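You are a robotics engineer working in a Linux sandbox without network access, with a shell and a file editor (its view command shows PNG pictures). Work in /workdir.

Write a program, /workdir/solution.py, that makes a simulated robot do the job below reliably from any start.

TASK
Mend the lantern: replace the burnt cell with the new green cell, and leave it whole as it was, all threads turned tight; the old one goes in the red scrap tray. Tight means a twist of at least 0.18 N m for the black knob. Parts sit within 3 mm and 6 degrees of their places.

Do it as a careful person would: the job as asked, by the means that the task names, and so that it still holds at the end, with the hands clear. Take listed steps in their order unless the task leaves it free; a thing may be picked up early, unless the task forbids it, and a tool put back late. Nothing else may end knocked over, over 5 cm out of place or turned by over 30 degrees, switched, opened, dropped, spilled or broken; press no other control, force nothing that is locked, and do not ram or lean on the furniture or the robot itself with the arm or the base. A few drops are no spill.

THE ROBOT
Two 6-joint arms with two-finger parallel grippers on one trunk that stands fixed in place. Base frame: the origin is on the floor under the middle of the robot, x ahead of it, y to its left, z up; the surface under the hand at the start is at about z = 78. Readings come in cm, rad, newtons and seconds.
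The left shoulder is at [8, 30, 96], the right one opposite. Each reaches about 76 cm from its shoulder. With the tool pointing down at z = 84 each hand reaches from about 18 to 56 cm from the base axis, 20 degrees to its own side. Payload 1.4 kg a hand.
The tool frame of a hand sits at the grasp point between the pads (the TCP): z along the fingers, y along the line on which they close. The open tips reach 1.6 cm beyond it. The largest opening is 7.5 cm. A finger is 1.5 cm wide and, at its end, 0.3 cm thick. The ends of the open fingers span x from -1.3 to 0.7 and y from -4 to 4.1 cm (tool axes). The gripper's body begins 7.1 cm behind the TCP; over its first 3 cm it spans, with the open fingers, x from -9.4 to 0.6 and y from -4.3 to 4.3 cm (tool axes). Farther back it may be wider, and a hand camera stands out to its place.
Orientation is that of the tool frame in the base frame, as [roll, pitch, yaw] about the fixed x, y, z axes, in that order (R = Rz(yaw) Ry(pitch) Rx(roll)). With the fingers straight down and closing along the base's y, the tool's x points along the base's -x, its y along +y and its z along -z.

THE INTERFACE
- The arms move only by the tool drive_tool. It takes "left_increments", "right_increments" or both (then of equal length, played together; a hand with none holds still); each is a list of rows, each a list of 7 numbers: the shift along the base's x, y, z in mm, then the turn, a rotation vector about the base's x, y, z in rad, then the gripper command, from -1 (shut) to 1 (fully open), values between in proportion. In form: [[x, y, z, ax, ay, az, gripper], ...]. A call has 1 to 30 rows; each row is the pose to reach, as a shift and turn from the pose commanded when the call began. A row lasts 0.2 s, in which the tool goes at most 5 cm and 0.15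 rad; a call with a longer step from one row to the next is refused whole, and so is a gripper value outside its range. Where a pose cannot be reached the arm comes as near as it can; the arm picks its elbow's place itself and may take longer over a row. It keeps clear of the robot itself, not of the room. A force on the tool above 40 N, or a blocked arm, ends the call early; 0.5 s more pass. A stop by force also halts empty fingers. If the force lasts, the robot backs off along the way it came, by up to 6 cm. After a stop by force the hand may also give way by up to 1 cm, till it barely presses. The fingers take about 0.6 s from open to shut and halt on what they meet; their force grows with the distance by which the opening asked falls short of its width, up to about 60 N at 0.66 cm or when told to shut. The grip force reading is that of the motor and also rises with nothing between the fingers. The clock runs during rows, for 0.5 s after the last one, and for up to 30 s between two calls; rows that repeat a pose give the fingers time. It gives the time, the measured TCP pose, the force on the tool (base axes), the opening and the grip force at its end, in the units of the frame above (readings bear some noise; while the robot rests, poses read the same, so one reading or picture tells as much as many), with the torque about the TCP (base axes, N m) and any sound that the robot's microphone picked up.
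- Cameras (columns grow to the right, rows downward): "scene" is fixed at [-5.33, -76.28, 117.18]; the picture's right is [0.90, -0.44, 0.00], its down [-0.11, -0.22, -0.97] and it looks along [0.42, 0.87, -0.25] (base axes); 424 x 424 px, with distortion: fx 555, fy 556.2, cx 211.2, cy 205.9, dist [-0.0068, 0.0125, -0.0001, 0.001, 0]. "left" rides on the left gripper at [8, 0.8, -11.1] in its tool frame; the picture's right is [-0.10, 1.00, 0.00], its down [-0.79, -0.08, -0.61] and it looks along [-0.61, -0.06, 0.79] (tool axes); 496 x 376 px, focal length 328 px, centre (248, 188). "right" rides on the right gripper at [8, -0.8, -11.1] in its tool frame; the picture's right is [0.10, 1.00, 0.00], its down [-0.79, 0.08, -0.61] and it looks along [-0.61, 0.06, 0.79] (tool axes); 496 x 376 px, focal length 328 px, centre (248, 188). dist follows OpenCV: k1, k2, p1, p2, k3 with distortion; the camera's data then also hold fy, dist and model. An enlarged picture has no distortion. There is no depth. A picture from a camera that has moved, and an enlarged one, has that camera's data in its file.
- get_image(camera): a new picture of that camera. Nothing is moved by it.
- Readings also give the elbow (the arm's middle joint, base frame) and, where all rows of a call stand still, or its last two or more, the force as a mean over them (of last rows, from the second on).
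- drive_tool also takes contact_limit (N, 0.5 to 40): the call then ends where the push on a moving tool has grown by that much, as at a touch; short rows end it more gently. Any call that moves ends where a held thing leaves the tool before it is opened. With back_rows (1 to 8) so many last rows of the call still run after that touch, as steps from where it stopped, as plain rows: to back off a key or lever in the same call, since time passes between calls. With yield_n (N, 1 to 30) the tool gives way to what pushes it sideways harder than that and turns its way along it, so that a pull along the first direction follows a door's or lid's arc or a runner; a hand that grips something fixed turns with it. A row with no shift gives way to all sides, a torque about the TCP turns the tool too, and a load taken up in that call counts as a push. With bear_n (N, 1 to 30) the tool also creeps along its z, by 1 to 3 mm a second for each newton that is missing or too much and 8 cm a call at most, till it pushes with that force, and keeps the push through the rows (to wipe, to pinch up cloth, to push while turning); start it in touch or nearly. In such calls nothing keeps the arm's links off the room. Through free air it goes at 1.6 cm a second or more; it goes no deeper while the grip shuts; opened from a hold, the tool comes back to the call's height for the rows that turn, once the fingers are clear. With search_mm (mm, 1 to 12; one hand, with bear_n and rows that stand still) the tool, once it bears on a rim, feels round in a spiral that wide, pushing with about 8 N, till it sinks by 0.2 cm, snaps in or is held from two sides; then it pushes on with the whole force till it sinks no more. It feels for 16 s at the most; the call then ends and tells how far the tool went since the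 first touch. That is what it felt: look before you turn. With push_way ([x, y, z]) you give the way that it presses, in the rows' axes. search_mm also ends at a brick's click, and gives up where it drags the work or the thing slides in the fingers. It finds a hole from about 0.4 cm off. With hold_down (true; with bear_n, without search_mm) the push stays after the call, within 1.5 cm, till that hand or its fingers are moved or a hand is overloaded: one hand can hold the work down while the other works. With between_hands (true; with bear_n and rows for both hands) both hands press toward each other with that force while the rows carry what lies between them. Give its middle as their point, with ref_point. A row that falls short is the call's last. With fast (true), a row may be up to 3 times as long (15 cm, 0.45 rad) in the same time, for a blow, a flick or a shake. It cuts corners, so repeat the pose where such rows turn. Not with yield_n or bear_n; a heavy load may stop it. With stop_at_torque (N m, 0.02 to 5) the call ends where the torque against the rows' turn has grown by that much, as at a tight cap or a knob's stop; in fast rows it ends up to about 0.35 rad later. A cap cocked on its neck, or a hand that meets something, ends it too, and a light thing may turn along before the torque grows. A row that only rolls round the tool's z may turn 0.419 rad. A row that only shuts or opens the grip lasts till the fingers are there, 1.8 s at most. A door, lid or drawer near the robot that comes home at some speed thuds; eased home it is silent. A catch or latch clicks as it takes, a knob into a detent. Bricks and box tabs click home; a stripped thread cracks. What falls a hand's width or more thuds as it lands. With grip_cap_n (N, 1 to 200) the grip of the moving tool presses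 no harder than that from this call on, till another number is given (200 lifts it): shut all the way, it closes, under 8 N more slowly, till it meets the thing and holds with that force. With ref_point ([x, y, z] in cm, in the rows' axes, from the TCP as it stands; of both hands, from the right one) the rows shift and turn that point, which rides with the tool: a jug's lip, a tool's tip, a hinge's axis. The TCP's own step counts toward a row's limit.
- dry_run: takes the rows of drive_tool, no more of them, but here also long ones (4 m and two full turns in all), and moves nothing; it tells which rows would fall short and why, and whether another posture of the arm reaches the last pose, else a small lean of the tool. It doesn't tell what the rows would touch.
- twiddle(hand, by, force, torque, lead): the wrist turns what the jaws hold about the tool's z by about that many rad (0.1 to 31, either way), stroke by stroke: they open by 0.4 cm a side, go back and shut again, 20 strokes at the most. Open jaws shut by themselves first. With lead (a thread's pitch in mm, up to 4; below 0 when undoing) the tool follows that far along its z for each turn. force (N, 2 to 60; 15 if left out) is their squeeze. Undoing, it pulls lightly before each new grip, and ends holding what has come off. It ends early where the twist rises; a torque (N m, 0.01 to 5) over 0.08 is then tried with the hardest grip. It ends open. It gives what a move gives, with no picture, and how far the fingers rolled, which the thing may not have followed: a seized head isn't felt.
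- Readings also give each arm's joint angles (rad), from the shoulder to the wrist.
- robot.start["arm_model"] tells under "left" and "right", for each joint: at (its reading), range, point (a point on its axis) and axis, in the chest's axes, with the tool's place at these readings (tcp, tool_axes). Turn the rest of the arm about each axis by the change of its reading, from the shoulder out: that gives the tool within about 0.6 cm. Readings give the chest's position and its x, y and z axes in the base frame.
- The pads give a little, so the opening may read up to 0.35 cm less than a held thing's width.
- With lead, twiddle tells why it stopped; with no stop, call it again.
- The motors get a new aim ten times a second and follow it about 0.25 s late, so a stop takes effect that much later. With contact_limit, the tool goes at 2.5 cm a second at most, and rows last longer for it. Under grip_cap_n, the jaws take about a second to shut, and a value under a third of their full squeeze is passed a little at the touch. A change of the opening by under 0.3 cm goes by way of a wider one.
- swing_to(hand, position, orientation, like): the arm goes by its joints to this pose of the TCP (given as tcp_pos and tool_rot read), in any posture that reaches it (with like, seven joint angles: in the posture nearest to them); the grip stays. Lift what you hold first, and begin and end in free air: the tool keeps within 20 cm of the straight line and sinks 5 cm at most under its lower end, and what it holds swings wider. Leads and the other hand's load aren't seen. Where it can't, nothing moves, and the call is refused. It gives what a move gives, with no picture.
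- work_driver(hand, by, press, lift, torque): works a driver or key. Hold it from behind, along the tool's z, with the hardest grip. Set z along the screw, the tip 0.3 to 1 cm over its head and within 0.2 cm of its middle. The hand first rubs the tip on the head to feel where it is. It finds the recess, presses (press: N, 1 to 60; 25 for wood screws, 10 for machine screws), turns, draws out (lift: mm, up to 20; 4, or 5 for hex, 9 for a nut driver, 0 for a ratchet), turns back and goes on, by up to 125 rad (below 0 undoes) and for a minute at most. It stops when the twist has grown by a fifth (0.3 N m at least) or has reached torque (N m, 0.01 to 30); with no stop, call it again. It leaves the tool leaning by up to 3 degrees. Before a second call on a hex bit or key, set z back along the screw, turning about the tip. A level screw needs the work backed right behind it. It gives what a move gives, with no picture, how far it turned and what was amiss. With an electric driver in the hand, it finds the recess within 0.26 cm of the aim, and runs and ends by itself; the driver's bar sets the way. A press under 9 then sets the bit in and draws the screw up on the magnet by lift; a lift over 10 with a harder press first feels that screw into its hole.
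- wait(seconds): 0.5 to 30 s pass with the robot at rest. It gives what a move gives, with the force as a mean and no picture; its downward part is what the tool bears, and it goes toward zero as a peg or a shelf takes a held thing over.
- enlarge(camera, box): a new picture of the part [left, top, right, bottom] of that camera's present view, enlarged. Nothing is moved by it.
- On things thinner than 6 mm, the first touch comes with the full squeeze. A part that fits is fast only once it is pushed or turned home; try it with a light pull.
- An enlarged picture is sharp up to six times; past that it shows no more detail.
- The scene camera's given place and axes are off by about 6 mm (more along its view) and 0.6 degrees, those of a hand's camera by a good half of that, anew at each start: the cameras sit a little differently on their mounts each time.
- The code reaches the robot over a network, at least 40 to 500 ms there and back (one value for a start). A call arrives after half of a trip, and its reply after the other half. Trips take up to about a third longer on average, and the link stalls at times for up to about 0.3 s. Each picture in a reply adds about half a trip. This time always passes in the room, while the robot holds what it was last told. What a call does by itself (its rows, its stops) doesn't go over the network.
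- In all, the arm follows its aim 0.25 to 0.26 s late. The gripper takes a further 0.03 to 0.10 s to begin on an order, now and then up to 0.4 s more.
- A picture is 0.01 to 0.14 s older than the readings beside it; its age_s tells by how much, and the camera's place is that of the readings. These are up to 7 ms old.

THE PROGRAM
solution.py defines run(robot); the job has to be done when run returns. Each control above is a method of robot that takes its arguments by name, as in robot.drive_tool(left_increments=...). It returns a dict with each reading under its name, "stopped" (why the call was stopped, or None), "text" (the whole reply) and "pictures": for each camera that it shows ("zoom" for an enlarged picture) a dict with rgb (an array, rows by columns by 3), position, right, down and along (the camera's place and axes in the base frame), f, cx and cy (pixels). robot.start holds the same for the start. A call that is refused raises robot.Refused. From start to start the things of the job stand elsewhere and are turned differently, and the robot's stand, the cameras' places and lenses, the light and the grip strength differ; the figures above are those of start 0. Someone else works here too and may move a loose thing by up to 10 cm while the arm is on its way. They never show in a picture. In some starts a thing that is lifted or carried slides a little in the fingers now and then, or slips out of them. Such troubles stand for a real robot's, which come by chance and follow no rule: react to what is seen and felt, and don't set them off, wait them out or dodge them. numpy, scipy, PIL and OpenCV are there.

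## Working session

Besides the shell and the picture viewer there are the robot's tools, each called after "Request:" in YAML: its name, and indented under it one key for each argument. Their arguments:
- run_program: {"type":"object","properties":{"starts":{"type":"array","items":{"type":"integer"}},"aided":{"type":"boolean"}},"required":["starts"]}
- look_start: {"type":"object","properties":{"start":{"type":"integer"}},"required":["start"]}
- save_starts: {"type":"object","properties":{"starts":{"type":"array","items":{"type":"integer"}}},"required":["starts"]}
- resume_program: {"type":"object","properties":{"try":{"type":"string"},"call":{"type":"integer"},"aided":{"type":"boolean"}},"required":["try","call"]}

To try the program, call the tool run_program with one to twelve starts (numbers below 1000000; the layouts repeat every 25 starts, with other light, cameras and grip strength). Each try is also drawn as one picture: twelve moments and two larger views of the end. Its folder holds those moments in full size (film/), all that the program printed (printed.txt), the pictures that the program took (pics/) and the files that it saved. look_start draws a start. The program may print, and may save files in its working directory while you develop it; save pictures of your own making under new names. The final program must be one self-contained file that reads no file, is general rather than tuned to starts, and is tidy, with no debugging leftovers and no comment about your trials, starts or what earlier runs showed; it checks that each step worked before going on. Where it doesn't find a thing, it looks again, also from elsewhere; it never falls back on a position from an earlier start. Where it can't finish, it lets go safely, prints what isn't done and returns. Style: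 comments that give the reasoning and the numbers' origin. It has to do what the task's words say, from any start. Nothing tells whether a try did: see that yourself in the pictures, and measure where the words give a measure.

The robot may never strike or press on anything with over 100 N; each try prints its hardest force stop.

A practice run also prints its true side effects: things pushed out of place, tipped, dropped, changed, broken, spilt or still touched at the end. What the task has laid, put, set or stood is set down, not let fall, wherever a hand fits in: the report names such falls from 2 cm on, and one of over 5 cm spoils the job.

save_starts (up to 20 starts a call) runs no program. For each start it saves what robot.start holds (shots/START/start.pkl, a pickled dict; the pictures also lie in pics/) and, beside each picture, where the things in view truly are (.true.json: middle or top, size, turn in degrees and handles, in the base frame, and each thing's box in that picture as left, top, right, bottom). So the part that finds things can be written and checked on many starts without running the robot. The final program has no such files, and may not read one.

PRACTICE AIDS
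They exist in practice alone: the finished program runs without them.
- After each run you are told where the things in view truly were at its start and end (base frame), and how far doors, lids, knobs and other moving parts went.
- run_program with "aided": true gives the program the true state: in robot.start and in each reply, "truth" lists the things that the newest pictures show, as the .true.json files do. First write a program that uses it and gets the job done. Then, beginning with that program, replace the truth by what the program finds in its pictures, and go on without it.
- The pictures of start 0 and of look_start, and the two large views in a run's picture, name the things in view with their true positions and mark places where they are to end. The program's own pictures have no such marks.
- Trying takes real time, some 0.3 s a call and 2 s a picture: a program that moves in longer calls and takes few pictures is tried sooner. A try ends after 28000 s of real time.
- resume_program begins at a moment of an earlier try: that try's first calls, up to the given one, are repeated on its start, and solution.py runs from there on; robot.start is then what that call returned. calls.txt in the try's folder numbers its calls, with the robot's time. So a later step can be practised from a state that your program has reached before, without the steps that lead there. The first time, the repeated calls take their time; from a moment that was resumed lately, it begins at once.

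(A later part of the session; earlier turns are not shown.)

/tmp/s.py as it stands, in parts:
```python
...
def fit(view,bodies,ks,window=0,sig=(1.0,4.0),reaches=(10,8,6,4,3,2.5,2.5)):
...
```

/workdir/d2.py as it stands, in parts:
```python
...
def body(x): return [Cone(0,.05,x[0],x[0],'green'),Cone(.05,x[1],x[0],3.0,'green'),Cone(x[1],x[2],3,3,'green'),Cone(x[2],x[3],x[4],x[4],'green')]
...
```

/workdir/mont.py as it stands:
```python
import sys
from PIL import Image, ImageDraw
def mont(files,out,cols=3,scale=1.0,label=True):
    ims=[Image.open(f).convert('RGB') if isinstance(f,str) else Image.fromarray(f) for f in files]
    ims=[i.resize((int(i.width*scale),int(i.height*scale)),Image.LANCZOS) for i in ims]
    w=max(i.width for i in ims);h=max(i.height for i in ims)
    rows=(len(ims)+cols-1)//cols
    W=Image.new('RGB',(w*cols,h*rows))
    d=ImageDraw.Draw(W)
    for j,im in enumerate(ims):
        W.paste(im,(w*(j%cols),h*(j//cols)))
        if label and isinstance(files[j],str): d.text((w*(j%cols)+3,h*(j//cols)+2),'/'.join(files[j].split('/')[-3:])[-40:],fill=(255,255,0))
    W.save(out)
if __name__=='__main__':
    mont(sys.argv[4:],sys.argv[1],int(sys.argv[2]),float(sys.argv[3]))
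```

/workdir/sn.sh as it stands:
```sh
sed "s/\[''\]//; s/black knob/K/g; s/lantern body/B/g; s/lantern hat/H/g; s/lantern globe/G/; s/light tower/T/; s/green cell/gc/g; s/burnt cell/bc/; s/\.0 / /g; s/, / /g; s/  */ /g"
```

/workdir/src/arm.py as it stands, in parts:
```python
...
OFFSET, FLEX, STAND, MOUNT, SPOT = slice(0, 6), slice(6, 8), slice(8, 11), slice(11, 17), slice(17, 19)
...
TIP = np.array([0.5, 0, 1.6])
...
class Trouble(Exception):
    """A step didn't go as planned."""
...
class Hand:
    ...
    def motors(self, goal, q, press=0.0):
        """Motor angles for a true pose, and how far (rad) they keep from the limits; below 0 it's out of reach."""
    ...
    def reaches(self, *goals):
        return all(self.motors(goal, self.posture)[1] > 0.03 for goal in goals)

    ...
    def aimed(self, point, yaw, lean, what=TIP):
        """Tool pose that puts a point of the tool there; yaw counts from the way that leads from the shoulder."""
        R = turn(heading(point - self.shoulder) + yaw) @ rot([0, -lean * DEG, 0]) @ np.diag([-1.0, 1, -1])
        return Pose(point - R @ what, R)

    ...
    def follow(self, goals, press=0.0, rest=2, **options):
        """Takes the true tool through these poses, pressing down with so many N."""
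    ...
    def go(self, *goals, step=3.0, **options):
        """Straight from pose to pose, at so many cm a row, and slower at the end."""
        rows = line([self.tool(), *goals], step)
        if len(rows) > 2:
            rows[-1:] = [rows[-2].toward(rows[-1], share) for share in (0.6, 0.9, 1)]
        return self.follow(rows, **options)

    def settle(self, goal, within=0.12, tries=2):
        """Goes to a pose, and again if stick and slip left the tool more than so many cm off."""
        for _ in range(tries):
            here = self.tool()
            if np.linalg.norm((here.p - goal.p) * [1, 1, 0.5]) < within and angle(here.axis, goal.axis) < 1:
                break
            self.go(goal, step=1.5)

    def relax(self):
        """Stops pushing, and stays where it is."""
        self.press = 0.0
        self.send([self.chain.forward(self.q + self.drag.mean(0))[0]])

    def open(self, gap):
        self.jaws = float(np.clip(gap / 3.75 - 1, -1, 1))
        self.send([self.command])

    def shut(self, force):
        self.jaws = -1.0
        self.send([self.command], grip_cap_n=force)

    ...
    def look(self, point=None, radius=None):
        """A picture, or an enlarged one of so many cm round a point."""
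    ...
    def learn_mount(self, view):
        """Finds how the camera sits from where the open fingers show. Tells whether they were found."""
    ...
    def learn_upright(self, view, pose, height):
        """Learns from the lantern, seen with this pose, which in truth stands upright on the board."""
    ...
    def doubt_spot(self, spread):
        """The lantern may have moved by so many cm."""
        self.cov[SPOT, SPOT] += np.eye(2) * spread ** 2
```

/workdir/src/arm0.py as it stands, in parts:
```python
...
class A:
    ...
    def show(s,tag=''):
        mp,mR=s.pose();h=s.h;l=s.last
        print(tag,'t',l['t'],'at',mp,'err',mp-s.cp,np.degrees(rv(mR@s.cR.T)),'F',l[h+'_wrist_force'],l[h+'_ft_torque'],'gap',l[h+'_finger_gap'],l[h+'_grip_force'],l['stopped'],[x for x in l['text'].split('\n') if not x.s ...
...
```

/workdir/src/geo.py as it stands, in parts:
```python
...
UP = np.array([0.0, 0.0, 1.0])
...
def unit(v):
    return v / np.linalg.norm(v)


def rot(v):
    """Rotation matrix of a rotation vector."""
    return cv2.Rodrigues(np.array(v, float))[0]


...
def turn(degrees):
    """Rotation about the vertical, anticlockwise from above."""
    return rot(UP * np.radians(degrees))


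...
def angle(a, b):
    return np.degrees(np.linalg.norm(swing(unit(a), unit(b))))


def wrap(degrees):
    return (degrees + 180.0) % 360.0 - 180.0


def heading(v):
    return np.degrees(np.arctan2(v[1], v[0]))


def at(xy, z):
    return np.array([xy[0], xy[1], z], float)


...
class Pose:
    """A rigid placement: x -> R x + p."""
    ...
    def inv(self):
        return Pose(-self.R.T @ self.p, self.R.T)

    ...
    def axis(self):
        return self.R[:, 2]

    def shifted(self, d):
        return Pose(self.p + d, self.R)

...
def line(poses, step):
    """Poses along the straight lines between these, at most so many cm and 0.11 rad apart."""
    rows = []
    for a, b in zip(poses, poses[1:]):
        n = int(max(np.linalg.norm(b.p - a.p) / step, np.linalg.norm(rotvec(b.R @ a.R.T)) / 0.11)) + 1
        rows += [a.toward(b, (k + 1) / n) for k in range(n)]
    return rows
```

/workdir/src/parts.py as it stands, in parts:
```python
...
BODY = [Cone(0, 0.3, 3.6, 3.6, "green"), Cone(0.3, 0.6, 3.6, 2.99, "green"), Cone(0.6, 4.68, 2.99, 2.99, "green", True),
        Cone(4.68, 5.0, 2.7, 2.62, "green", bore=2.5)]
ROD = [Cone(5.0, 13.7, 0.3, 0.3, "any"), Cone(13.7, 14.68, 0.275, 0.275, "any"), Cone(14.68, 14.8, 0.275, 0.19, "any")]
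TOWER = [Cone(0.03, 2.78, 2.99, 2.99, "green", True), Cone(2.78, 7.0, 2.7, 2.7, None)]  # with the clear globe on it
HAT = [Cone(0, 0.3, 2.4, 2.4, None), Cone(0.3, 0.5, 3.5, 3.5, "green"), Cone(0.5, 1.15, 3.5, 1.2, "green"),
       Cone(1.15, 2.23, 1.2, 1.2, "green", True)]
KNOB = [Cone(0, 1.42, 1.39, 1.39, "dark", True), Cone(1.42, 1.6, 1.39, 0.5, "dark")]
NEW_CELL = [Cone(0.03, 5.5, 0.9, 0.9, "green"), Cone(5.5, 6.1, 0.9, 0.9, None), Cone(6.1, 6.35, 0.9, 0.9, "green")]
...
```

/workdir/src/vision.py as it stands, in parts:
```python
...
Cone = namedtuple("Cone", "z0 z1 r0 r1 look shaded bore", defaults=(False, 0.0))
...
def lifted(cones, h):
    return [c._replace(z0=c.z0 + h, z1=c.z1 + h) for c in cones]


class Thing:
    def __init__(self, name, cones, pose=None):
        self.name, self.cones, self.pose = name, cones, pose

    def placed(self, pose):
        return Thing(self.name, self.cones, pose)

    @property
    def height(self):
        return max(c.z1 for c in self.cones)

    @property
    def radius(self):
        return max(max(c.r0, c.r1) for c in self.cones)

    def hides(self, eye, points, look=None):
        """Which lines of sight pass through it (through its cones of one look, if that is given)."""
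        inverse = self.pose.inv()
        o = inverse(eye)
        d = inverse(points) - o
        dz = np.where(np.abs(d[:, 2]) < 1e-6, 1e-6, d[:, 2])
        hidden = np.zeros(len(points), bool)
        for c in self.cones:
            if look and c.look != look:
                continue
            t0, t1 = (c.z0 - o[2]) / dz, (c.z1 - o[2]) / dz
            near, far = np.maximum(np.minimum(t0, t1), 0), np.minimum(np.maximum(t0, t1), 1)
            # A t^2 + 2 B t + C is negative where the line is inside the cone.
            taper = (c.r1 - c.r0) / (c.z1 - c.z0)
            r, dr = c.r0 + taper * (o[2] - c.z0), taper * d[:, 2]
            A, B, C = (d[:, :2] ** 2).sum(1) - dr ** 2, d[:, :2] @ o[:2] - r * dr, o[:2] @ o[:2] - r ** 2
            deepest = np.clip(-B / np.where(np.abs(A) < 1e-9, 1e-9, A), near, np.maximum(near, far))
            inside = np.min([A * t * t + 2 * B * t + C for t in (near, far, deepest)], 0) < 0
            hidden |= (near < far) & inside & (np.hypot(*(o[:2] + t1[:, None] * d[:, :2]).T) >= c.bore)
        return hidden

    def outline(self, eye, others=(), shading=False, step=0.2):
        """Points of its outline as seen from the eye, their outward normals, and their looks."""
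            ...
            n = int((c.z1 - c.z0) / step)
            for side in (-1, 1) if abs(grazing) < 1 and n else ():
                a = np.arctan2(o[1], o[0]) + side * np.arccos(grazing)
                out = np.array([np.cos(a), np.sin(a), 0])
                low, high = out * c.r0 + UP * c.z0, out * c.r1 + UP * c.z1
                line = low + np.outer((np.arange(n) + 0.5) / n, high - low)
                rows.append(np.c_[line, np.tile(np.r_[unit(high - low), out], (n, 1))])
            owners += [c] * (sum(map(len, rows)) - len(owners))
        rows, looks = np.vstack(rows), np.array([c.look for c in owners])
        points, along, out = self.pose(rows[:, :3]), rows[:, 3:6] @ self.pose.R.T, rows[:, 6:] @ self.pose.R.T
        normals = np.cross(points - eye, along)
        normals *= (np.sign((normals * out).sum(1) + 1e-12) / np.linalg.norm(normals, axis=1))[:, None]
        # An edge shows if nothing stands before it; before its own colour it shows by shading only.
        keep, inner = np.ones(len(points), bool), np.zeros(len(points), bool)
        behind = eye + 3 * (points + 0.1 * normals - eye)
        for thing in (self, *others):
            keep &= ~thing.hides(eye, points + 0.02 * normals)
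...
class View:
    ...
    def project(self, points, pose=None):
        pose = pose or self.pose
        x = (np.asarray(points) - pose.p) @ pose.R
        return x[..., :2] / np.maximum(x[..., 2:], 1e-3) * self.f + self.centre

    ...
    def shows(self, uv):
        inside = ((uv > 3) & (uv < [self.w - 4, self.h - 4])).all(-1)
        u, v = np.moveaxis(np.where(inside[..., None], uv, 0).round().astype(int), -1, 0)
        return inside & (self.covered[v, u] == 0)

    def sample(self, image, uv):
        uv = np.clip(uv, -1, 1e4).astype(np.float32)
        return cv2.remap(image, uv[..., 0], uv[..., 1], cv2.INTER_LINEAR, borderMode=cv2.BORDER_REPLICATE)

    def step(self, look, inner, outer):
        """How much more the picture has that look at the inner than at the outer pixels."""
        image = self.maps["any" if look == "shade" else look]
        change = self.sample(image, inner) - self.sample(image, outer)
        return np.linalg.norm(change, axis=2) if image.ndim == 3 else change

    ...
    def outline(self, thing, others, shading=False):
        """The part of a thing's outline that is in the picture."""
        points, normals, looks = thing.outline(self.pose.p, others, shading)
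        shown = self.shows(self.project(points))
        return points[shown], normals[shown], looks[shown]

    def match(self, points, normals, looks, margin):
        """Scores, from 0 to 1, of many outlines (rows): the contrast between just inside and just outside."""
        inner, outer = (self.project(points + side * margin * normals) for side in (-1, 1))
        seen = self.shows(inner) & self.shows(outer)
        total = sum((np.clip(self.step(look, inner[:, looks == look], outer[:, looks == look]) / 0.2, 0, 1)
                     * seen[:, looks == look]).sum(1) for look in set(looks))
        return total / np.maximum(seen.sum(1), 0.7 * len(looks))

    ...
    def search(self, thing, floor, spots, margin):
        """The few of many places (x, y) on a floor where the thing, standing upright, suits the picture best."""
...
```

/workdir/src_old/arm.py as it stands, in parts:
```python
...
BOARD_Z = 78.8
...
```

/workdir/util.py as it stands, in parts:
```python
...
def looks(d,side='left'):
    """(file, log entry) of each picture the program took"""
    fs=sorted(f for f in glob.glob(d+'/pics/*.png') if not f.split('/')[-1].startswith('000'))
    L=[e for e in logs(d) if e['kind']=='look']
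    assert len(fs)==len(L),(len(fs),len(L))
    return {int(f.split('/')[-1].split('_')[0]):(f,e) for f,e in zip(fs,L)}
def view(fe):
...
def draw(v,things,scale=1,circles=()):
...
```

```bash
cd /workdir; cat > t11.py <<'E'
from util import *
from arm import *
import time
LANT=Thing('l',BODY+lifted(TOWER,4.8)+lifted(HAT,11.5)+lifted(KNOB,13.8));CELL=Thing('c',NEW_CELL)
def grid(step): return np.array(list(product(np.arange(20,64,step),np.arange(-45,66,step))))
for d in sorted(glob.glob('runs/01[235]_start*')):
    try: Lk=looks(d)
    except Exception as e: print(d,e);continue
    ks=sorted(Lk)[:8]
    if len(ks)<8: continue
    tr={t['name']:t.get('centre') for k in ks[::-1] for t in Lk[k][1]['truth']};print(d,tr.get('lantern body'),tr.get('green cell'))
    for k in ks[2:8]:
        v=view(Lk[k]);t=time.time();out=[]
        if k==ks[2]:
          for f in v.search(LANT,BOARD_Z,grid(.8),.6):
            p,sh=v.fit(LANT.placed(Pose(f)),[],(1.5,1.5,1.5,5,5));out.append(f'L{p.p.round(1)} {sh:.2f}')
        for f in v.search(CELL,BOARD_Z,grid(.5),.35):
            p,sh=v.fit(CELL.placed(Pose(f)),[],(.7,.7,.5,2,2));out.append(f'c{p.p.round(1)} {sh:.2f}')
        print('  ',k,*out,round(time.time()-t,1))
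E
python3 t11.py 2>&1 | cut -c1-220 | sed 's/  */ /g' | head -70
```

```text
runs/012_start0 [43.5, 15.0, 86.2] [31.6, -0.4, 82.0]
 5 L[46.1 13.8 80.8] 0.91 L[58.5 3. 78.7] 0.39 c[34.1 -2.3 78.7] 0.96 c[33.7 -1.3 79.6] 0.79 c[26.6 0.1 78.8] 0.31 c[34.6 -3.4 77.8] 0.79 1.1
 8 c[33.3 -3.6 79.1] 0.72 c[33.8 -4.7 78.5] 0.62 c[32.8 -2.3 79.8] 0.90 c[45.6 10.2 78.7] 0.34 0.5
 10 c[41.7 16.9 78.8] 0.30 c[38.1 15.7 78.7] 0.27 0.3
 13 c[28. -0.9 78.7] 0.81 c[27.9 -0.3 79.3] 0.68 c[28.1 -1.6 78. ] 0.86 c[37.4 13.3 78.8] 0.29 0.4
 15 c[38.1 15.9 78.9] 0.32 c[56.1 9.6 78.9] 0.44 c[39.4 12.2 78.8] 0.32 c[56.1 12. 78.8] 0.42 0.4
 18 c[56.6 12. 78.9] 0.63 c[58.1 -2.2 78.7] 0.36 c[56.8 -1.3 79.1] 0.39 c[38.2 13.2 78.9] 0.37 0.4
runs/012_start1 [43.5, 25.0, 86.2] [36.0, 28.6, 82.0]
 6 L[43. 23.9 78.1] 0.93 c[35.8 28.1 78.7] 0.80 c[35.6 28.1 79.1] 0.73 c[56.7 7.5 78.9] 0.20 c[40.2 22.6 78.9] 0.27 0.8
 8 c[34.8 28.3 78.8] 0.77 c[33.1 28.4 79.1] 0.36 c[39.8 22.7 78.6] 0.36 c[57.5 13. 78.8] 0.28 0.4
 11 c[36.5 28. 78.7] 0.94 c[36.4 28.5 79.2] 0.75 c[41.7 23.3 78.7] 0.34 c[36.7 27.5 78.2] 0.78 0.4
 13 c[36.3 28.9 78.9] 0.99 c[41.7 23.5 78.7] 0.28 0.3
 16 c[35.9 28.4 78.9] 0.93 c[36.2 28.8 78.3] 0.98 c[35.7 28.1 79.2] 0.93 c[36.5 29.2 77.9] 0.93 0.4
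 18 c[33.8 28.5 78.9] 0.40 c[35.7 28.6 78.8] 0.92 c[42.1 23.2 78.8] 0.39 c[43.4 27.1 78.7] 0.38 0.4
runs/012_start3 [38.5, 20.0, 86.2] [41.2, 13.2, 82.0]
 6 L[38.6 20.6 78.5] 0.88 L[45.9 13.8 79.2] 0.26 c[55.5 6.2 78.8] 0.27 c[41.4 13.9 78.6] 0.57 c[35.9 19.2 78.8] 0.30 c[57.6 11.2 78.8] 0.19 1.0
 8 c[41. 14. 78.6] 0.80 c[39.8 14.6 79.6] 0.76 c[41.6 13.6 78. ] 0.85 c[55.6 6.2 78.7] 0.33 0.4
 11 c[51.8 9.2 79. ] 0.38 c[35.4 21.1 78.7] 0.34 c[38.3 23.6 78.7] 0.31 c[52.7 7.9 78.7] 0.39 0.4
 13 c[40.4 12.7 78.5] 0.78 c[39.9 13.1 79.2] 0.74 c[54. 16.5 78.8] 0.44 c[36.9 22.6 78.9] 0.25 0.4
 16 c[39.8 12.8 78.8] 1.00 c[38.9 12.7 79.5] 0.82 c[35.9 21.2 78.6] 0.35 c[36.6 17.3 79. ] 0.30 0.4
 18 c[39.9 13. 78.6] 0.89 c[38.7 13.7 79.5] 0.70 c[53.5 19.1 78.8] 0.69 c[40.5 12.6 78.2] 0.89 0.4
runs/012_start5 [48.5, 5.0, 86.2] [51.9, -13.7, 82.0]
 6 L[50. 4.7 79.3] 0.90 L[50.2 4.6 79.2] 0.88 c[27.5 -6.7 78.9] 0.52 c[27.4 -3.2 78.7] 0.41 c[27.9 -8.5 78.8] 0.59 c[27. -0.7 78.7] 0.42 1.0
 8 c[29. -2.4 78.7] 0.46 c[49.4 6.3 78.8] 0.29 c[47.1 3.1 78.8] 0.31 c[29.3 -4.4 78.8] 0.53 0.4
 11 c[48.7 7.8 78.7] 0.35 c[45. 7.1 78.8] 0.34 0.3
 13 c[47.4 8. 78.9] 0.28 c[44.6 4.3 78.8] 0.27 0.2
 16 c[ 50.9 -14. 78.7] 0.92 c[ 49.2 -13. 79.6] 0.67 c[ 51.9 -14.5 78.2] 0.72 c[45.4 6.4 79.1] 0.37 0.3
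 18 c[45. 3.6 78.7] 0.37 c[47.4 6.9 78.7] 0.35 c[47.6 1.3 78.7] 0.44 c[63.4 -0.1 78.7] 0.42 0.4
runs/013_start0 [43.5, 15.0, 86.2] [31.6, -0.4, 82.0]
 5 L[46.1 13.8 80.8] 0.92 L[58.4 3. 78.8] 0.39 c[34.2 -2.4 78.6] 0.93 c[33.6 -1.3 79.6] 0.80 c[26.5 1.8 78.7] 0.43 c[34.6 -3.5 77.8] 0.76 0.9
 8 c[33.3 -3.5 79.1] 0.76 c[33.8 -4.7 78.5] 0.64 c[32.8 -2.4 79.8] 0.91 c[45.6 10.2 78.8] 0.35 0.4
 10 c[38.2 15.6 78.7] 0.27 c[41.7 16.9 78.8] 0.28 c[38.7 13. 78.9] 0.33 0.4
 13 c[27.8 -0.9 78.6] 0.93 c[27.8 -0.3 79.3] 0.68 c[27.9 -1.6 78. ] 0.87 c[37.3 13.2 78.8] 0.26 0.4
 15 c[38.1 15.9 78.8] 0.33 c[39.4 12.2 78.7] 0.34 c[56. 9.5 78.8] 0.41 c[40.4 16.9 78.9] 0.38 0.4
 18 c[56.5 12. 78.8] 0.65 c[58.1 -2.2 78.7] 0.40 c[56.8 -1.3 79. ] 0.37 c[38.2 13.2 78.9] 0.37 0.4
runs/013_start3 [38.5, 20.0, 86.2] [41.2, 13.2, 82.0]
 6 L[38.6 20.6 78.5] 0.87 L[48.1 14.2 77.8] 0.28 c[41.4 13.9 78.6] 0.65 c[55.5 6.2 78.8] 0.26 c[35.9 19.3 78.8] 0.33 c[57.5 11.1 78.8] 0.17 1.1
 8 c[41. 13.9 78.6] 0.81 c[39.8 14.6 79.7] 0.76 c[41.6 13.6 78. ] 0.83 c[55.6 6.2 78.8] 0.32 0.4
 11 c[51.8 9.2 78.9] 0.36 c[35.4 21.1 78.7] 0.32 c[38.3 23.6 78.7] 0.31 c[52.8 7.9 78.7] 0.39 0.5
 13 c[40.4 12.7 78.5] 0.73 c[39.8 13.1 79.2] 0.73 c[54. 16.6 78.8] 0.48 c[36.8 22.6 78.9] 0.28 0.4
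 16 c[39.8 12.8 78.8] 1.00 c[38.9 12.7 79.5] 0.72 c[35.9 21.2 78.6] 0.35 c[36.2 17.1 78.7] 0.29 0.4
 18 c[39.8 13. 78.6] 0.91 c[38.7 13.8 79.5] 0.73 c[53.5 19.1 78.7] 0.69 c[40.5 12.6 78.3] 0.90 0.4
runs/013_start5 [48.5, 5.0, 86.2] [51.9, -13.7, 82.0]
 6 L[50.1 4.7 79.3] 0.91 L[50.2 4.6 79.2] 0.86 c[27.5 -6.8 79. ] 0.51 c[27.9 -8.6 78.8] 0.62 c[27.4 -3.2 78.7] 0.41 c[27. -0.7 78.7] 0.41 1.2
 8 c[29. -2.3 78.7] 0.44 c[29.3 -4.4 78.7] 0.52 c[49.4 6.3 78.8] 0.29 c[47.4 2.8 78.6] 0.32 0.4
 11 c[48.7 7.8 78.7] 0.35 c[45.1 6.2 78.6] 0.28 0.3
 13 c[47.4 8. 78.9] 0.27 c[44.6 4.3 78.8] 0.29 0.2
 16 c[ 50.8 -14. 78.7] 0.96 c[ 49.2 -13.1 79.5] 0.80 c[ 52. -14.6 78.1] 0.77 c[45.4 6.4 79.1] 0.36 0.4
 18 c[47.4 6.9 78.7] 0.33 c[45. 3.6 78.7] 0.38 c[47.6 1.3 78.7] 0.45 c[62.9 0.1 78.9] 0.43 0.4
runs/015_start0 [43.5, 15.0, 86.2] [31.6, -0.4, 82.0]
 5 L[46.1 13.8 80.8] 0.92 L[58.4 3. 78.8] 0.39 c[34.2 -2.4 78.6] 0.92 c[33.7 -1.3 79.6] 0.87 c[26.5 1.8 78.7] 0.43 c[34.6 -3.5 77.8] 0.76 1.0
 8 c[33.3 -3.5 79.1] 0.73 c[33.8 -4.7 78.5] 0.59 c[32.8 -2.4 79.8] 0.92 c[45.5 10.2 78.7] 0.36 0.5
 10 c[38.1 15.6 78.7] 0.28 c[41.7 16.9 78.8] 0.29 0.3
 13 c[27.9 -0.8 78.6] 0.91 c[27.8 -0.4 79.2] 0.68 c[27.9 -1.6 78. ] 0.85 c[37.3 13.3 78.8] 0.26 0.4
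 15 c[37.8 15.8 79. ] 0.30 c[39. 12.2 78.9] 0.36 c[56.1 9.6 78.8] 0.35 c[40.3 16.9 78.9] 0.39 0.4
 18 c[56.5 12. 78.9] 0.62 c[56.8 -1.3 79. ] 0.38 c[58. -2.2 78.6] 0.37 c[55.4 -0.4 79.3] 0.39 0.4
runs/015_start13 [38.5, 10.0, 86.2] [27.0, 2.0, 82.0]
 6 L[38.4 10.6 78.1] 0.97 c[27. 2.6 78.6] 0.95 c[26.9 3. 79.2] 0.96 c[58.5 -3.1 78.8] 0.31 c[35.4 10.5 78.8] 0.23 0.8
 8 c[26.7 2.2 78.5] 0.96 c[26.5 2.7 79. ] 0.92 c[54. -5.5 78.7] 0.24 c[26.9 1.7 78. ] 0.92 0.4
 11 c[27.1 3.2 78.9] 1.00 c[27.4 4.3 79.6] 0.92 c[26.8 2.2 78.3] 0.97 c[39.7 13.1 78.8] 0.34 0.5
 13 c[26.5 1.8 78.7] 0.91 c[26.5 2.1 79.1] 0.95 c[55. 3.5 78.8] 0.29 c[35.4 9.1 78.9] 0.30 0.4
 16 c[26.7 1.7 78.6] 0.82 c[36.3 11.4 79. ] 0.36 c[56.2 -9.4 79.1] 0.34 c[37.1 7.6 78.9] 0.35 0.4
 18 c[26.1 1.9 78.8] 0.88 c[26. 2.3 79.1] 0.87 c[26.3 1.4 78.4] 0.88 c[38.6 6.1 78.7] 0.45 0.4
runs/015_start3 [38.5, 20.0, 86.2] [41.2, 13.2, 82.0]
 6 L[38.6 20.6 78.5] 0.87 L[45.8 13.9 79.2] 0.27 c[41.4 13.9 78.6] 0.64 c[55.5 6.2 78.8] 0.27 c[35.9 19.3 78.8] 0.33 c[57.6 11.1 78.8] 0.19 1.1
 8 c[41. 13.9 78.6] 0.81 c[39.3 15. 79.5] 0.64 c[41.6 13.6 78. ] 0.84 c[55.6 6.2 78.8] 0.32 0.4
 11 c[51.8 9.2 78.9] 0.36 c[38.7 23. 78.7] 0.32 c[35.4 21.1 78.7] 0.31 c[52.8 7.9 78.7] 0.36 0.4
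 13 c[40.4 12.7 78.5] 0.75 c[39.9 13.1 79.2] 0.75 c[54.4 16.5 78.7] 0.50 c[36.8 22.7 78.9] 0.25 0.4
 16 c[39.8 12.8 78.8] 1.00 c[38.9 12.7 79.5] 0.80 c[35.2 20.8 78.9] 0.32 c[36.6 17.3 79. ] 0.31 0.4
 18 c[39.9 13. 78.6] 0.90 c[37.4 14.4 78.7] 0.38 c[53.5 19.1 78.7] 0.71 c[40.5 12.6 78.3] 0.90 0.5
```

```bash
cd /workdir; cat > t12.py <<'E'
from util import *
from arm import *
import time
ims=[]
BURNT=[Cone(0.03, 6.35, 0.9, 0.9, "any")];GOOD=[Cone(0.03, 6.35, 0.9, 0.9, "any")]
for d in ['runs/013_start0','runs/013_start3','runs/013_start5']:
    Lk=looks(d);ks=sorted(Lk)[-8:]
    for k,kz in zip(ks[::2],ks[1::2]):
        v=view(Lk[k]);z=view(Lk[kz]);tr=Lk[k][1]['truth']
        B=Thing('l',BODY+ROD);c=Lk[k][1]['errors'][17:19]
        p,sh=v.fit(B.placed(Pose(at(c,78.8))),[],(1,1,.5,1.5,1.5));p,sh=z.fit(B.placed(p),[],(.2,.2,.2,.5,.5));B.pose=p
        W=lambda a:p@Pose(turn(a)@[1.45,0,.45])
        sc=[]
        for a in range(0,180,6):
            c1,c2=Thing('b',BURNT,W(a)),Thing('g',GOOD,W(a+180))
            o=[np.concatenate(x) for x in zip(z.outline(c1,[B,c2],True),z.outline(c2,[B,c1],True))]
            sc.append(z.match(o[0][None],o[1][None],o[2],.12)[0])
        a=6*np.argmax(sc);c1,c2=Thing('b',BURNT,W(a)),Thing('g',GOOD,W(a+180))
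        p1,s1=z.fit(c1,[B,c2],(.2,.2,.1,.5,.5));p2,s2=z.fit(c2,[B,c1],(.2,.2,.1,.5,.5))
        lum=[np.median(z.sample(z.rgb,z.project(q(np.array([[x,y,6.4] for x in(-.7,0,.7) for y in(-.7,0,.7) if np.hypot(x,y)==.7])))[None])[0],0) for q in(p1,p2)]
        tb=[t['centre'] for t in tr if t['name']=='burnt cell'];tl=[t['centre'] for t in tr if t['name']=='lantern body']
        print(d[-6:],k,f'{sh:.2f}',a,f'{max(sc):.2f} {np.median(sc):.2f} {s1:.2f} {s2:.2f}',p.inv()(p1([0,0,6])),p.inv()(p2([0,0,6])),round(heading(p1([0,0,6])-p2([0,0,6]))),tb and round(heading(np.subtract(tb[0],tl[0]))),*lum)
        ims.append(draw(z,[B,c1.placed(p1),c2.placed(p2)]))
mont(ims,'m.png',4,.8)
E
python3 t12.py
```

```text
start0 247 0.75 174 0.93 0.39 0.81 0.86 [-1.47  0.14  6.45] [ 1.38 -0.13  6.43] 175 -4 [107.04 175.91 119.16] [85.45 87.44 84.12]
start0 250 0.80 168 0.75 0.48 0.75 0.69 [-1.49  0.16  6.46] [ 1.19 -0.06  6.39] 175 -4 [ 95.32 170.09 108.11] [71.56 74.39 61.56]
start0 254 0.71 174 0.91 0.40 0.46 0.84 [-1.46  0.19  6.44] [ 1.43 -0.09  6.44] 175 -4 [ 75.95 157.    90.13] [44.28 35.63 28.97]
start0 257 0.77 174 0.91 0.46 0.86 0.90 [-1.47  0.15  6.45] [ 1.41 -0.17  6.44] 174 -4 [103.5  173.98 114.74] [93.34 91.1  86.87]
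start3 270 0.70 102 0.77 0.52 0.48 0.84 [-0.38  1.42  6.43] [ 0.27 -1.38  6.44] 103 -78 [160.64 254.11 179.35] [123.36 118.35 115.08]
start3 273 0.77 96 0.78 0.47 0.76 0.32 [-0.36  1.43  6.42] [ 0.06 -1.42  6.43] 98 -78 [186.92 254.65 203.37] [151.17 137.14 122.56]
start3 276 0.80 108 0.90 0.43 0.45 0.77 [-0.4   1.42  6.45] [ 0.35 -1.36  6.44] 105 -78 [119.75 237.91 143.37] [86.78 91.09 80.88]
start3 279 0.75 108 0.73 0.38 0.33 0.71 [-0.41  1.36  6.46] [ 0.36 -1.41  6.43] 106 -78 [146.89 247.85 165.45] [118.46 112.   107.56]
start5 257 0.00 0 nan nan 0.00 0.00 [1.45 0.   6.45] [-1.45  0.    6.45] 0 -65 [128. 130. 125.] [128. 130. 125.]
start5 263 0.00 0 nan nan 0.00 0.00 [1.45 0.   6.45] [-1.45  0.    6.45] 0 -65 [33. 34. 30.] [33. 34. 30.]
start5 266 0.91 0 nan nan 0.00 0.00 [1.45 0.   6.45] [-1.45 -0.    6.45] 0 -65 [46. 62. 49.] [46. 62. 49.]
start5 270 0.79 114 0.94 0.42 0.95 1.00 [-0.6   1.35  6.45] [ 0.54 -1.29  6.43] 113 -65 [133.33 204.31 141.54] [102.96  96.8   91.45]/workdir/src/vision.py:169: RuntimeWarning: invalid value encountered in divide
  return total / np.maximum(seen.sum(1), 0.7 * len(looks))
```

View /workdir/m.png

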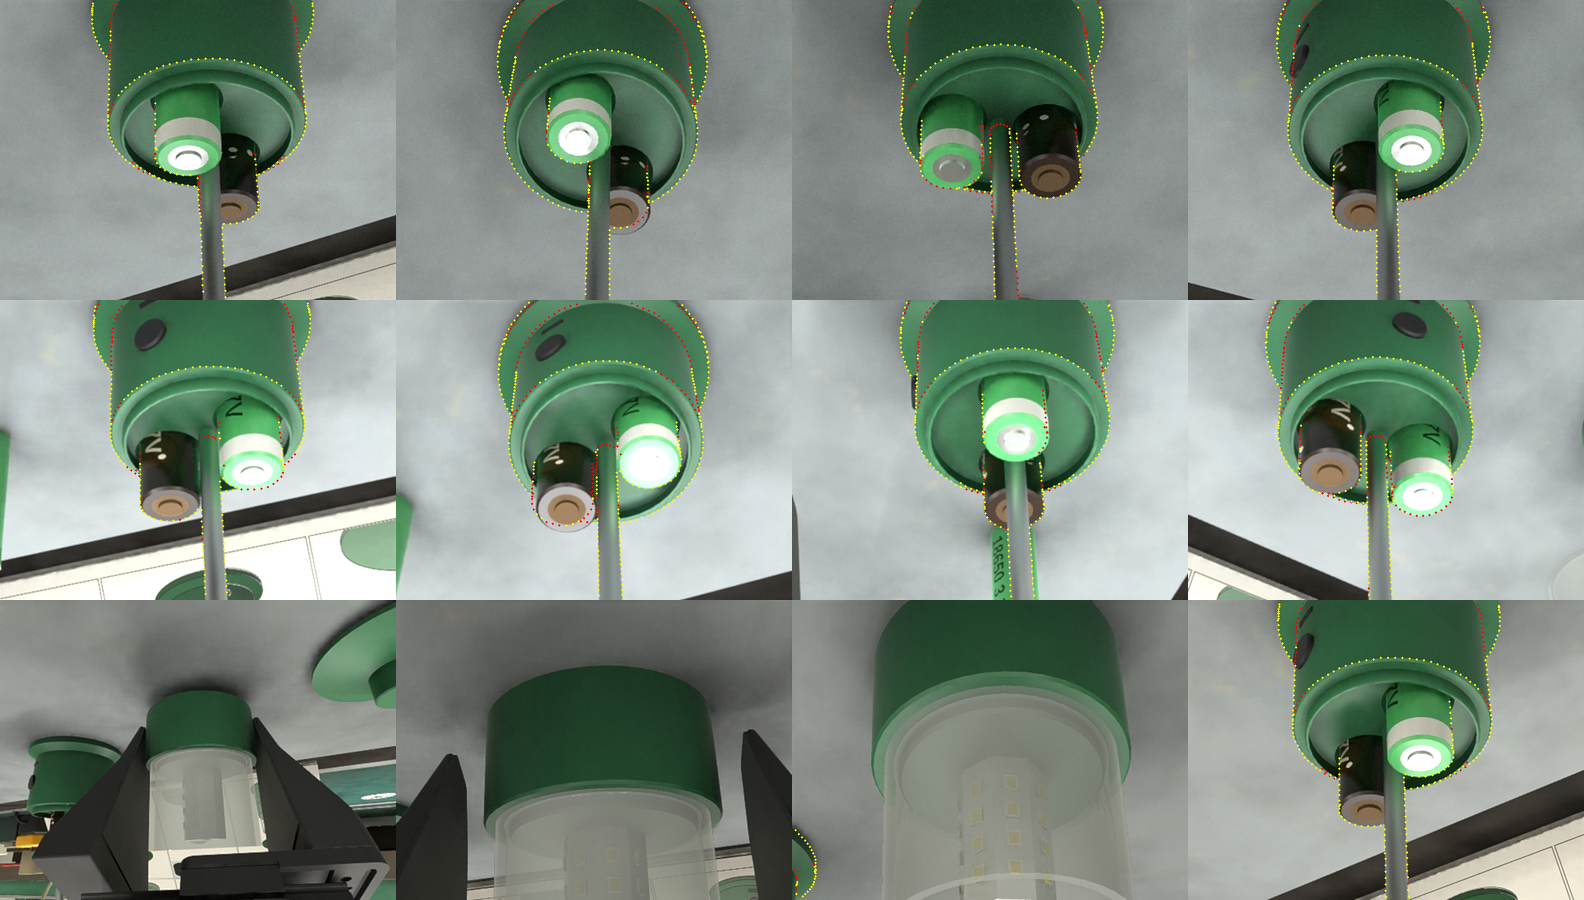

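```bash
cd /workdir; python3 - <<'E'
s=open('src/vision.py').read()
s=s.replace("return total / np.maximum(seen.sum(1), 0.7 * len(looks))","return total / np.maximum(seen.sum(1), 0.7 * len(looks) + 1)")
s=s.replace('''class Thing:
    def __init__(self, name, cones, pose=None):
        self.name, self.cones, self.pose = name, cones, pose

    def placed(self, pose):
        return Thing(self.name, self.cones, pose)
''','''def looking(cones, look):
    return [c._replace(look=look) for c in cones]


class Thing:
    def __init__(self, name, cones, pose=None):
        self.name, self.cones, self.pose = name, cones, pose

    def placed(self, pose):
        return Thing(self.name, self.cones, pose)
''')
s=s.replace('''    def hides(self, eye''','''    def distance(self, points):
        """How far points are from it, with each cone taken for a cylinder."""
        x = self.pose.inv()(points)
        out, z = np.hypot(x[:, 0], x[:, 1]), x[:, 2]
        return np.min([np.hypot(np.maximum(out - max(c.r0, c.r1), 0), z - z.clip(c.z0, c.z1)) for c in self.cones], 0)

    def hides(self, eye''')
s=s.replace('''        rows, looks = np.vstack(rows), np.array([c.look for c in owners])''','''        rows, looks = np.vstack(rows), np.array([c.look for c in owners])''')
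s=s.replace('''    def step(self, look''','''    def value(self, look, points):
        """How much the picture has that look where these points show."""
        return self.sample(self.maps[look], self.project(points)[None])[0]

    def step(self, look''')
open('src/vision.py','w').write(s)
E
cat > src/parts.py <<'E'
from vision import *

# ------------------------------------------------------------------------------------------------
# The parts, in cm from each one's own foot. These are the lantern's measures, taken from close-up
# pictures; a rounded edge is drawn a little short, as it shows.
# ------------------------------------------------------------------------------------------------

BOARD_Z = 78.8  # top of the rework board
BODY = [Cone(0, 0.3, 3.6, 3.6, "green"), Cone(0.3, 0.6, 3.6, 2.99, "green"), Cone(0.6, 4.68, 2.99, 2.99, "green", True),
        Cone(4.68, 5.0, 2.7, 2.62, "green", bore=2.5)]
ROD = [Cone(5.0, 13.7, 0.3, 0.3, "any"), Cone(13.7, 14.68, 0.275, 0.275, "any"), Cone(14.68, 14.8, 0.275, 0.19, "any")]
TOWER = [Cone(0.03, 2.78, 2.99, 2.99, "green", True), Cone(2.78, 7.0, 2.7, 2.7, None)]  # with the clear globe on it
HAT = [Cone(0, 0.3, 2.4, 2.4, None), Cone(0.3, 0.5, 3.5, 3.5, "green"), Cone(0.5, 1.15, 3.5, 1.2, "green"),
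       Cone(1.15, 2.23, 1.2, 1.2, "green", True)]
KNOB = [Cone(0, 1.42, 1.39, 1.39, "dark", True), Cone(1.42, 1.6, 1.39, 0.5, "dark")]
GREEN_CELL = [Cone(0.03, 5.5, 0.9, 0.9, "green"), Cone(5.5, 6.1, 0.9, 0.9, None), Cone(6.1, 6.35, 0.9, 0.9, "green")]
ANY_CELL = [Cone(0.03, 6.35, 0.9, 0.9, "any")]
ROD_TOP = 14.8
WELL = np.array([1.45, 0, 0.45])  # a cell's foot in the lantern; the other well lies opposite
BUTTON = np.array([3.15, 0, 2.45])  # middle of the black button on the body's side
TRAY_FLOOR, TRAY_RIM = 0.4, 3.5  # above the board
PITCH = 0.1  # of the knob's thread, which is 6 turns long
E
cat > src/job.py <<'E'
from arm import *

# ------------------------------------------------------------------------------------------------
# The bench: what stands where, how to find it, and how to get about between it all.
# ------------------------------------------------------------------------------------------------

SEEN = 0.55  # share of an outline that has to lie on edges; in the wrong place it is under 0.45
ROOM = 2.0  # cm to keep from things: the arm cuts corners by up to 1.5


class Part(Thing):
    """seat: its foot in the lantern. mouth: the height of its foot at which it can miss its hole.

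    grip: height of the fingertips over its foot, where it is so wide; force and lean of that grip.
    """

    def __init__(self, name, cones, seat, mouth, grip, width, force, lean, where="lantern"):
        super().__init__(name, cones)
        self.seat, self.mouth, self.where = seat, mouth, where
        self.grip, self.width, self.force, self.lean = grip, width, force, lean


def spots(step):
    """A grid over all of the bench that the arm could work on."""
    return np.array(list(product(np.arange(20, 64, step), np.arange(-45, 66, step))))


def upright(pose, height):
    """The pose, stood upright on the board without moving its point at that height sideways."""
    return Pose(at(pose(UP * height), BOARD_Z), turn(heading(pose.R[:, 0])))


def ahead(tool):
    """The level way from the camera to the fingers."""
    return unit(np.cross(tool.R[:, 1], UP))


def backed(tool, back, up):
    return tool.shifted(UP * up - ahead(tool) * back)


class Bench:
    def __init__(self, robot):
        self.hand = Hand(robot, "left", robot.start)
        # The tower is gripped by its sleeve, so that the loose globe rides on it. A lean of 30
        # degrees keeps the gripper's body off the rod's top when the fingertips are 9 cm under it.
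        self.tower = Part("light tower", TOWER, UP * 4.8, ROD_TOP - 2.4, 1.1, 6.0, 20, 30)
        self.hat = Part("hat", HAT, UP * 11.5, ROD_TOP, 1.3, 2.4, 15, 25)
        self.knob = Part("knob", KNOB, UP * 13.8, ROD_TOP, 0.2, 2.8, 25, 25)
        self.burnt = Part("burnt cell", ANY_CELL, None, 5.0, 5.2, 1.8, 20, 30)
        self.new = Part("new cell", GREEN_CELL, None, 5.0, 5.2, 1.8, 20, 30, "lost")
        self.parts = [self.tower, self.hat, self.knob, self.burnt, self.new]
        self.body = None  # the lantern's pose, with x through its button
        self.held, self.in_hand, self.lean = None, None, None
        self.rise = 0.0  # of the knob on its thread
        self.tray = None  # places (x, y, distance from its rim)
        self.bare = np.zeros(len(spots(1)), bool)

    # What is known

    def lantern(self, without=None):
        """The body with what is on its rod. The knob only hides things, since its height varies."""
        cones = BODY + ROD
        for part in (self.tower, self.hat):
            if part.where == "lantern" and part is not without:
                cones = cones + lifted(part.cones, part.seat[2])
        if self.knob.where == "lantern" and self.knob is not without:
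            cones = cones + lifted(looking(KNOB, None), self.knob.seat[2] + self.rise)
        return Thing("lantern", cones, self.body)

    def pose(self, part):
        if part is self.held:
            return self.hand.tool() @ self.in_hand
        if part.where == "lantern":
            return self.body @ Pose(part.seat + UP * self.rise * (part is self.knob))
        return part.pose

    def loose(self, without=None):
        """The parts that are out of the lantern, with their poses."""
        return [part.placed(self.pose(part)) for part in self.parts
                if part is not without and part.where in ("board", "tray", "hand")]

    def cells(self, without=None):
        """The cells in the wells, once these have been found."""
        if self.burnt.seat is None or self.tower.where == "lantern":
            return []
        return [Thing("good cell", ANY_CELL, self.body @ Pose(self.burnt.seat * [-1, -1, 1]))] + [
            cell.placed(self.pose(cell)) for cell in (self.burnt, self.new) if cell.where == "lantern" and cell is not without]

    def around(self, part):
        """Everything but this part."""
        return ([self.lantern(part)] if self.body else []) + self.loose(part) + self.cells(part)

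    # Getting about

    def gaps(self, tool, things, gap=None):
        """How far the hand and its load are from each thing, and from low clutter (4 cm) on the board."""
        balls = self.hand.balls(gap or self.hand.gap)
        if self.held:
            r, top = self.held.radius, self.held.height
            rim = [self.in_hand(turn(a) @ [r, 0, z]) for a in range(0, 360, 45) for z in (0, top / 2, top)]
            balls = np.vstack([balls, np.c_[rim, np.zeros(len(rim))]])
        centres, radii = tool(balls[:, :3]), balls[:, 3]
        return np.array([np.min(thing.distance(centres) - radii) for thing in things]
                        + [np.min(centres[:, 2] - radii) - BOARD_Z - 4])

    def raised(self, tool, height, drawn_in):
        """The pose with the fingertips at least that high, and drawn in till it is within reach."""
        tool = tool.shifted(UP * max(0, BOARD_Z + height - tool(TIP)[2]))
        inward = unit((self.hand.shoulder - tool.p) * [1, 1, 0])
        for by in range(drawn_in, 25, 2):
            if self.hand.reaches(tool.shifted(inward * by)):
                return tool.shifted(inward * by)
        return tool

    def travel(self, goal):
        """Goes by the lowest of some ways that keeps clear; near its ends it only has to gain room."""
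        here, things = self.hand.tool(), self.around(self.held)
        ends = [(end.p, self.gaps(end, things)) for end in (here, goal)]
        best = -np.inf, None
        for drawn_in, height in [(0, 0), *product((0, 8), (9, 13, 17, 21, 24))]:
            way = [self.raised(end, height, drawn_in) for end in (here, goal) if height] + [goal]
            spare = min(np.min(self.gaps(tool, things) - np.min(
                [np.minimum(gaps + 0.3 * np.linalg.norm(tool.p - p), ROOM) for p, gaps in ends], 0))
                for tool in line([here, *way], 1.5))
            if spare > best[0]:
                best = spare, way
            if spare > -0.3:
                break
        self.hand.go(*best[1], step=2.5 if self.held else 3.5)

    def viewpoint(self, point, yaw, lean, distance):
        """Tool pose from which the camera sees a point: between the fingers, or below a held part."""
        eye = self.hand.eye
        return self.hand.aimed(point, yaw, lean, eye(distance * unit(np.array([0, -0.35 if self.held else 0, 1]))))

    def face(self, thing, yaws, leans=(15, 25, 5, 35)):
        """Takes the camera to where it has an open view of a thing. Tells whether there is such a place."""
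        others = [other for other in self.around(self.held) if np.linalg.norm(other.pose.p - thing.pose.p) > 2.5]
        marks = thing.pose(np.outer([0.1, 0.5, 0.9], UP * thing.height))
        for distance, yaw, lean in product((28, 35, 43), yaws, leans):
            tool = self.viewpoint(marks[1], yaw, lean, distance)
            if (self.gaps(tool, [thing, *others]).min() > ROOM and self.hand.reaches(tool)
                    and not any(other.hides(tool(self.hand.eye.p), marks).any() for other in others)):
                self.travel(tool)
                return True
        return False

    def lookouts(self, first=-22):
        """Pictures of the whole bench, beginning at that heading from the shoulder, then past the lantern's sides."""
        hand = self.hand
        for radius, lean in ((22, 12), (32, 20)):
            for bearing in sorted((15, -22, -58), key=lambda b: abs(b - first)):
                self.travel(hand.aimed(at(hand.shoulder + turn(bearing) @ [radius, 0, 0], BOARD_Z + 23), 0, lean))
                yield hand.look()
            for yaw in (45, -45) if self.body else ():
                if self.face(self.lantern(), (yaw, 0.6 * yaw), (25, 35)):
                    yield hand.look()

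    # Finding

    def find(self, thing, doubt, first=-22):
        """Searches the bench for an upright thing; the camera's place is in doubt by so many cm.

        The leaflet has pictures of the parts, so a find counts only if it holds from another side.
        """
        margin = max(0.35, thing.radius / 6)
        for view in self.lookouts(first):
            others = [other for other in self.around(None) if other.name != thing.name]
            fits = [view.fit(thing.placed(Pose(foot)), others, (0.8, 0.8, doubt / 2, 2 * doubt, 2 * doubt))
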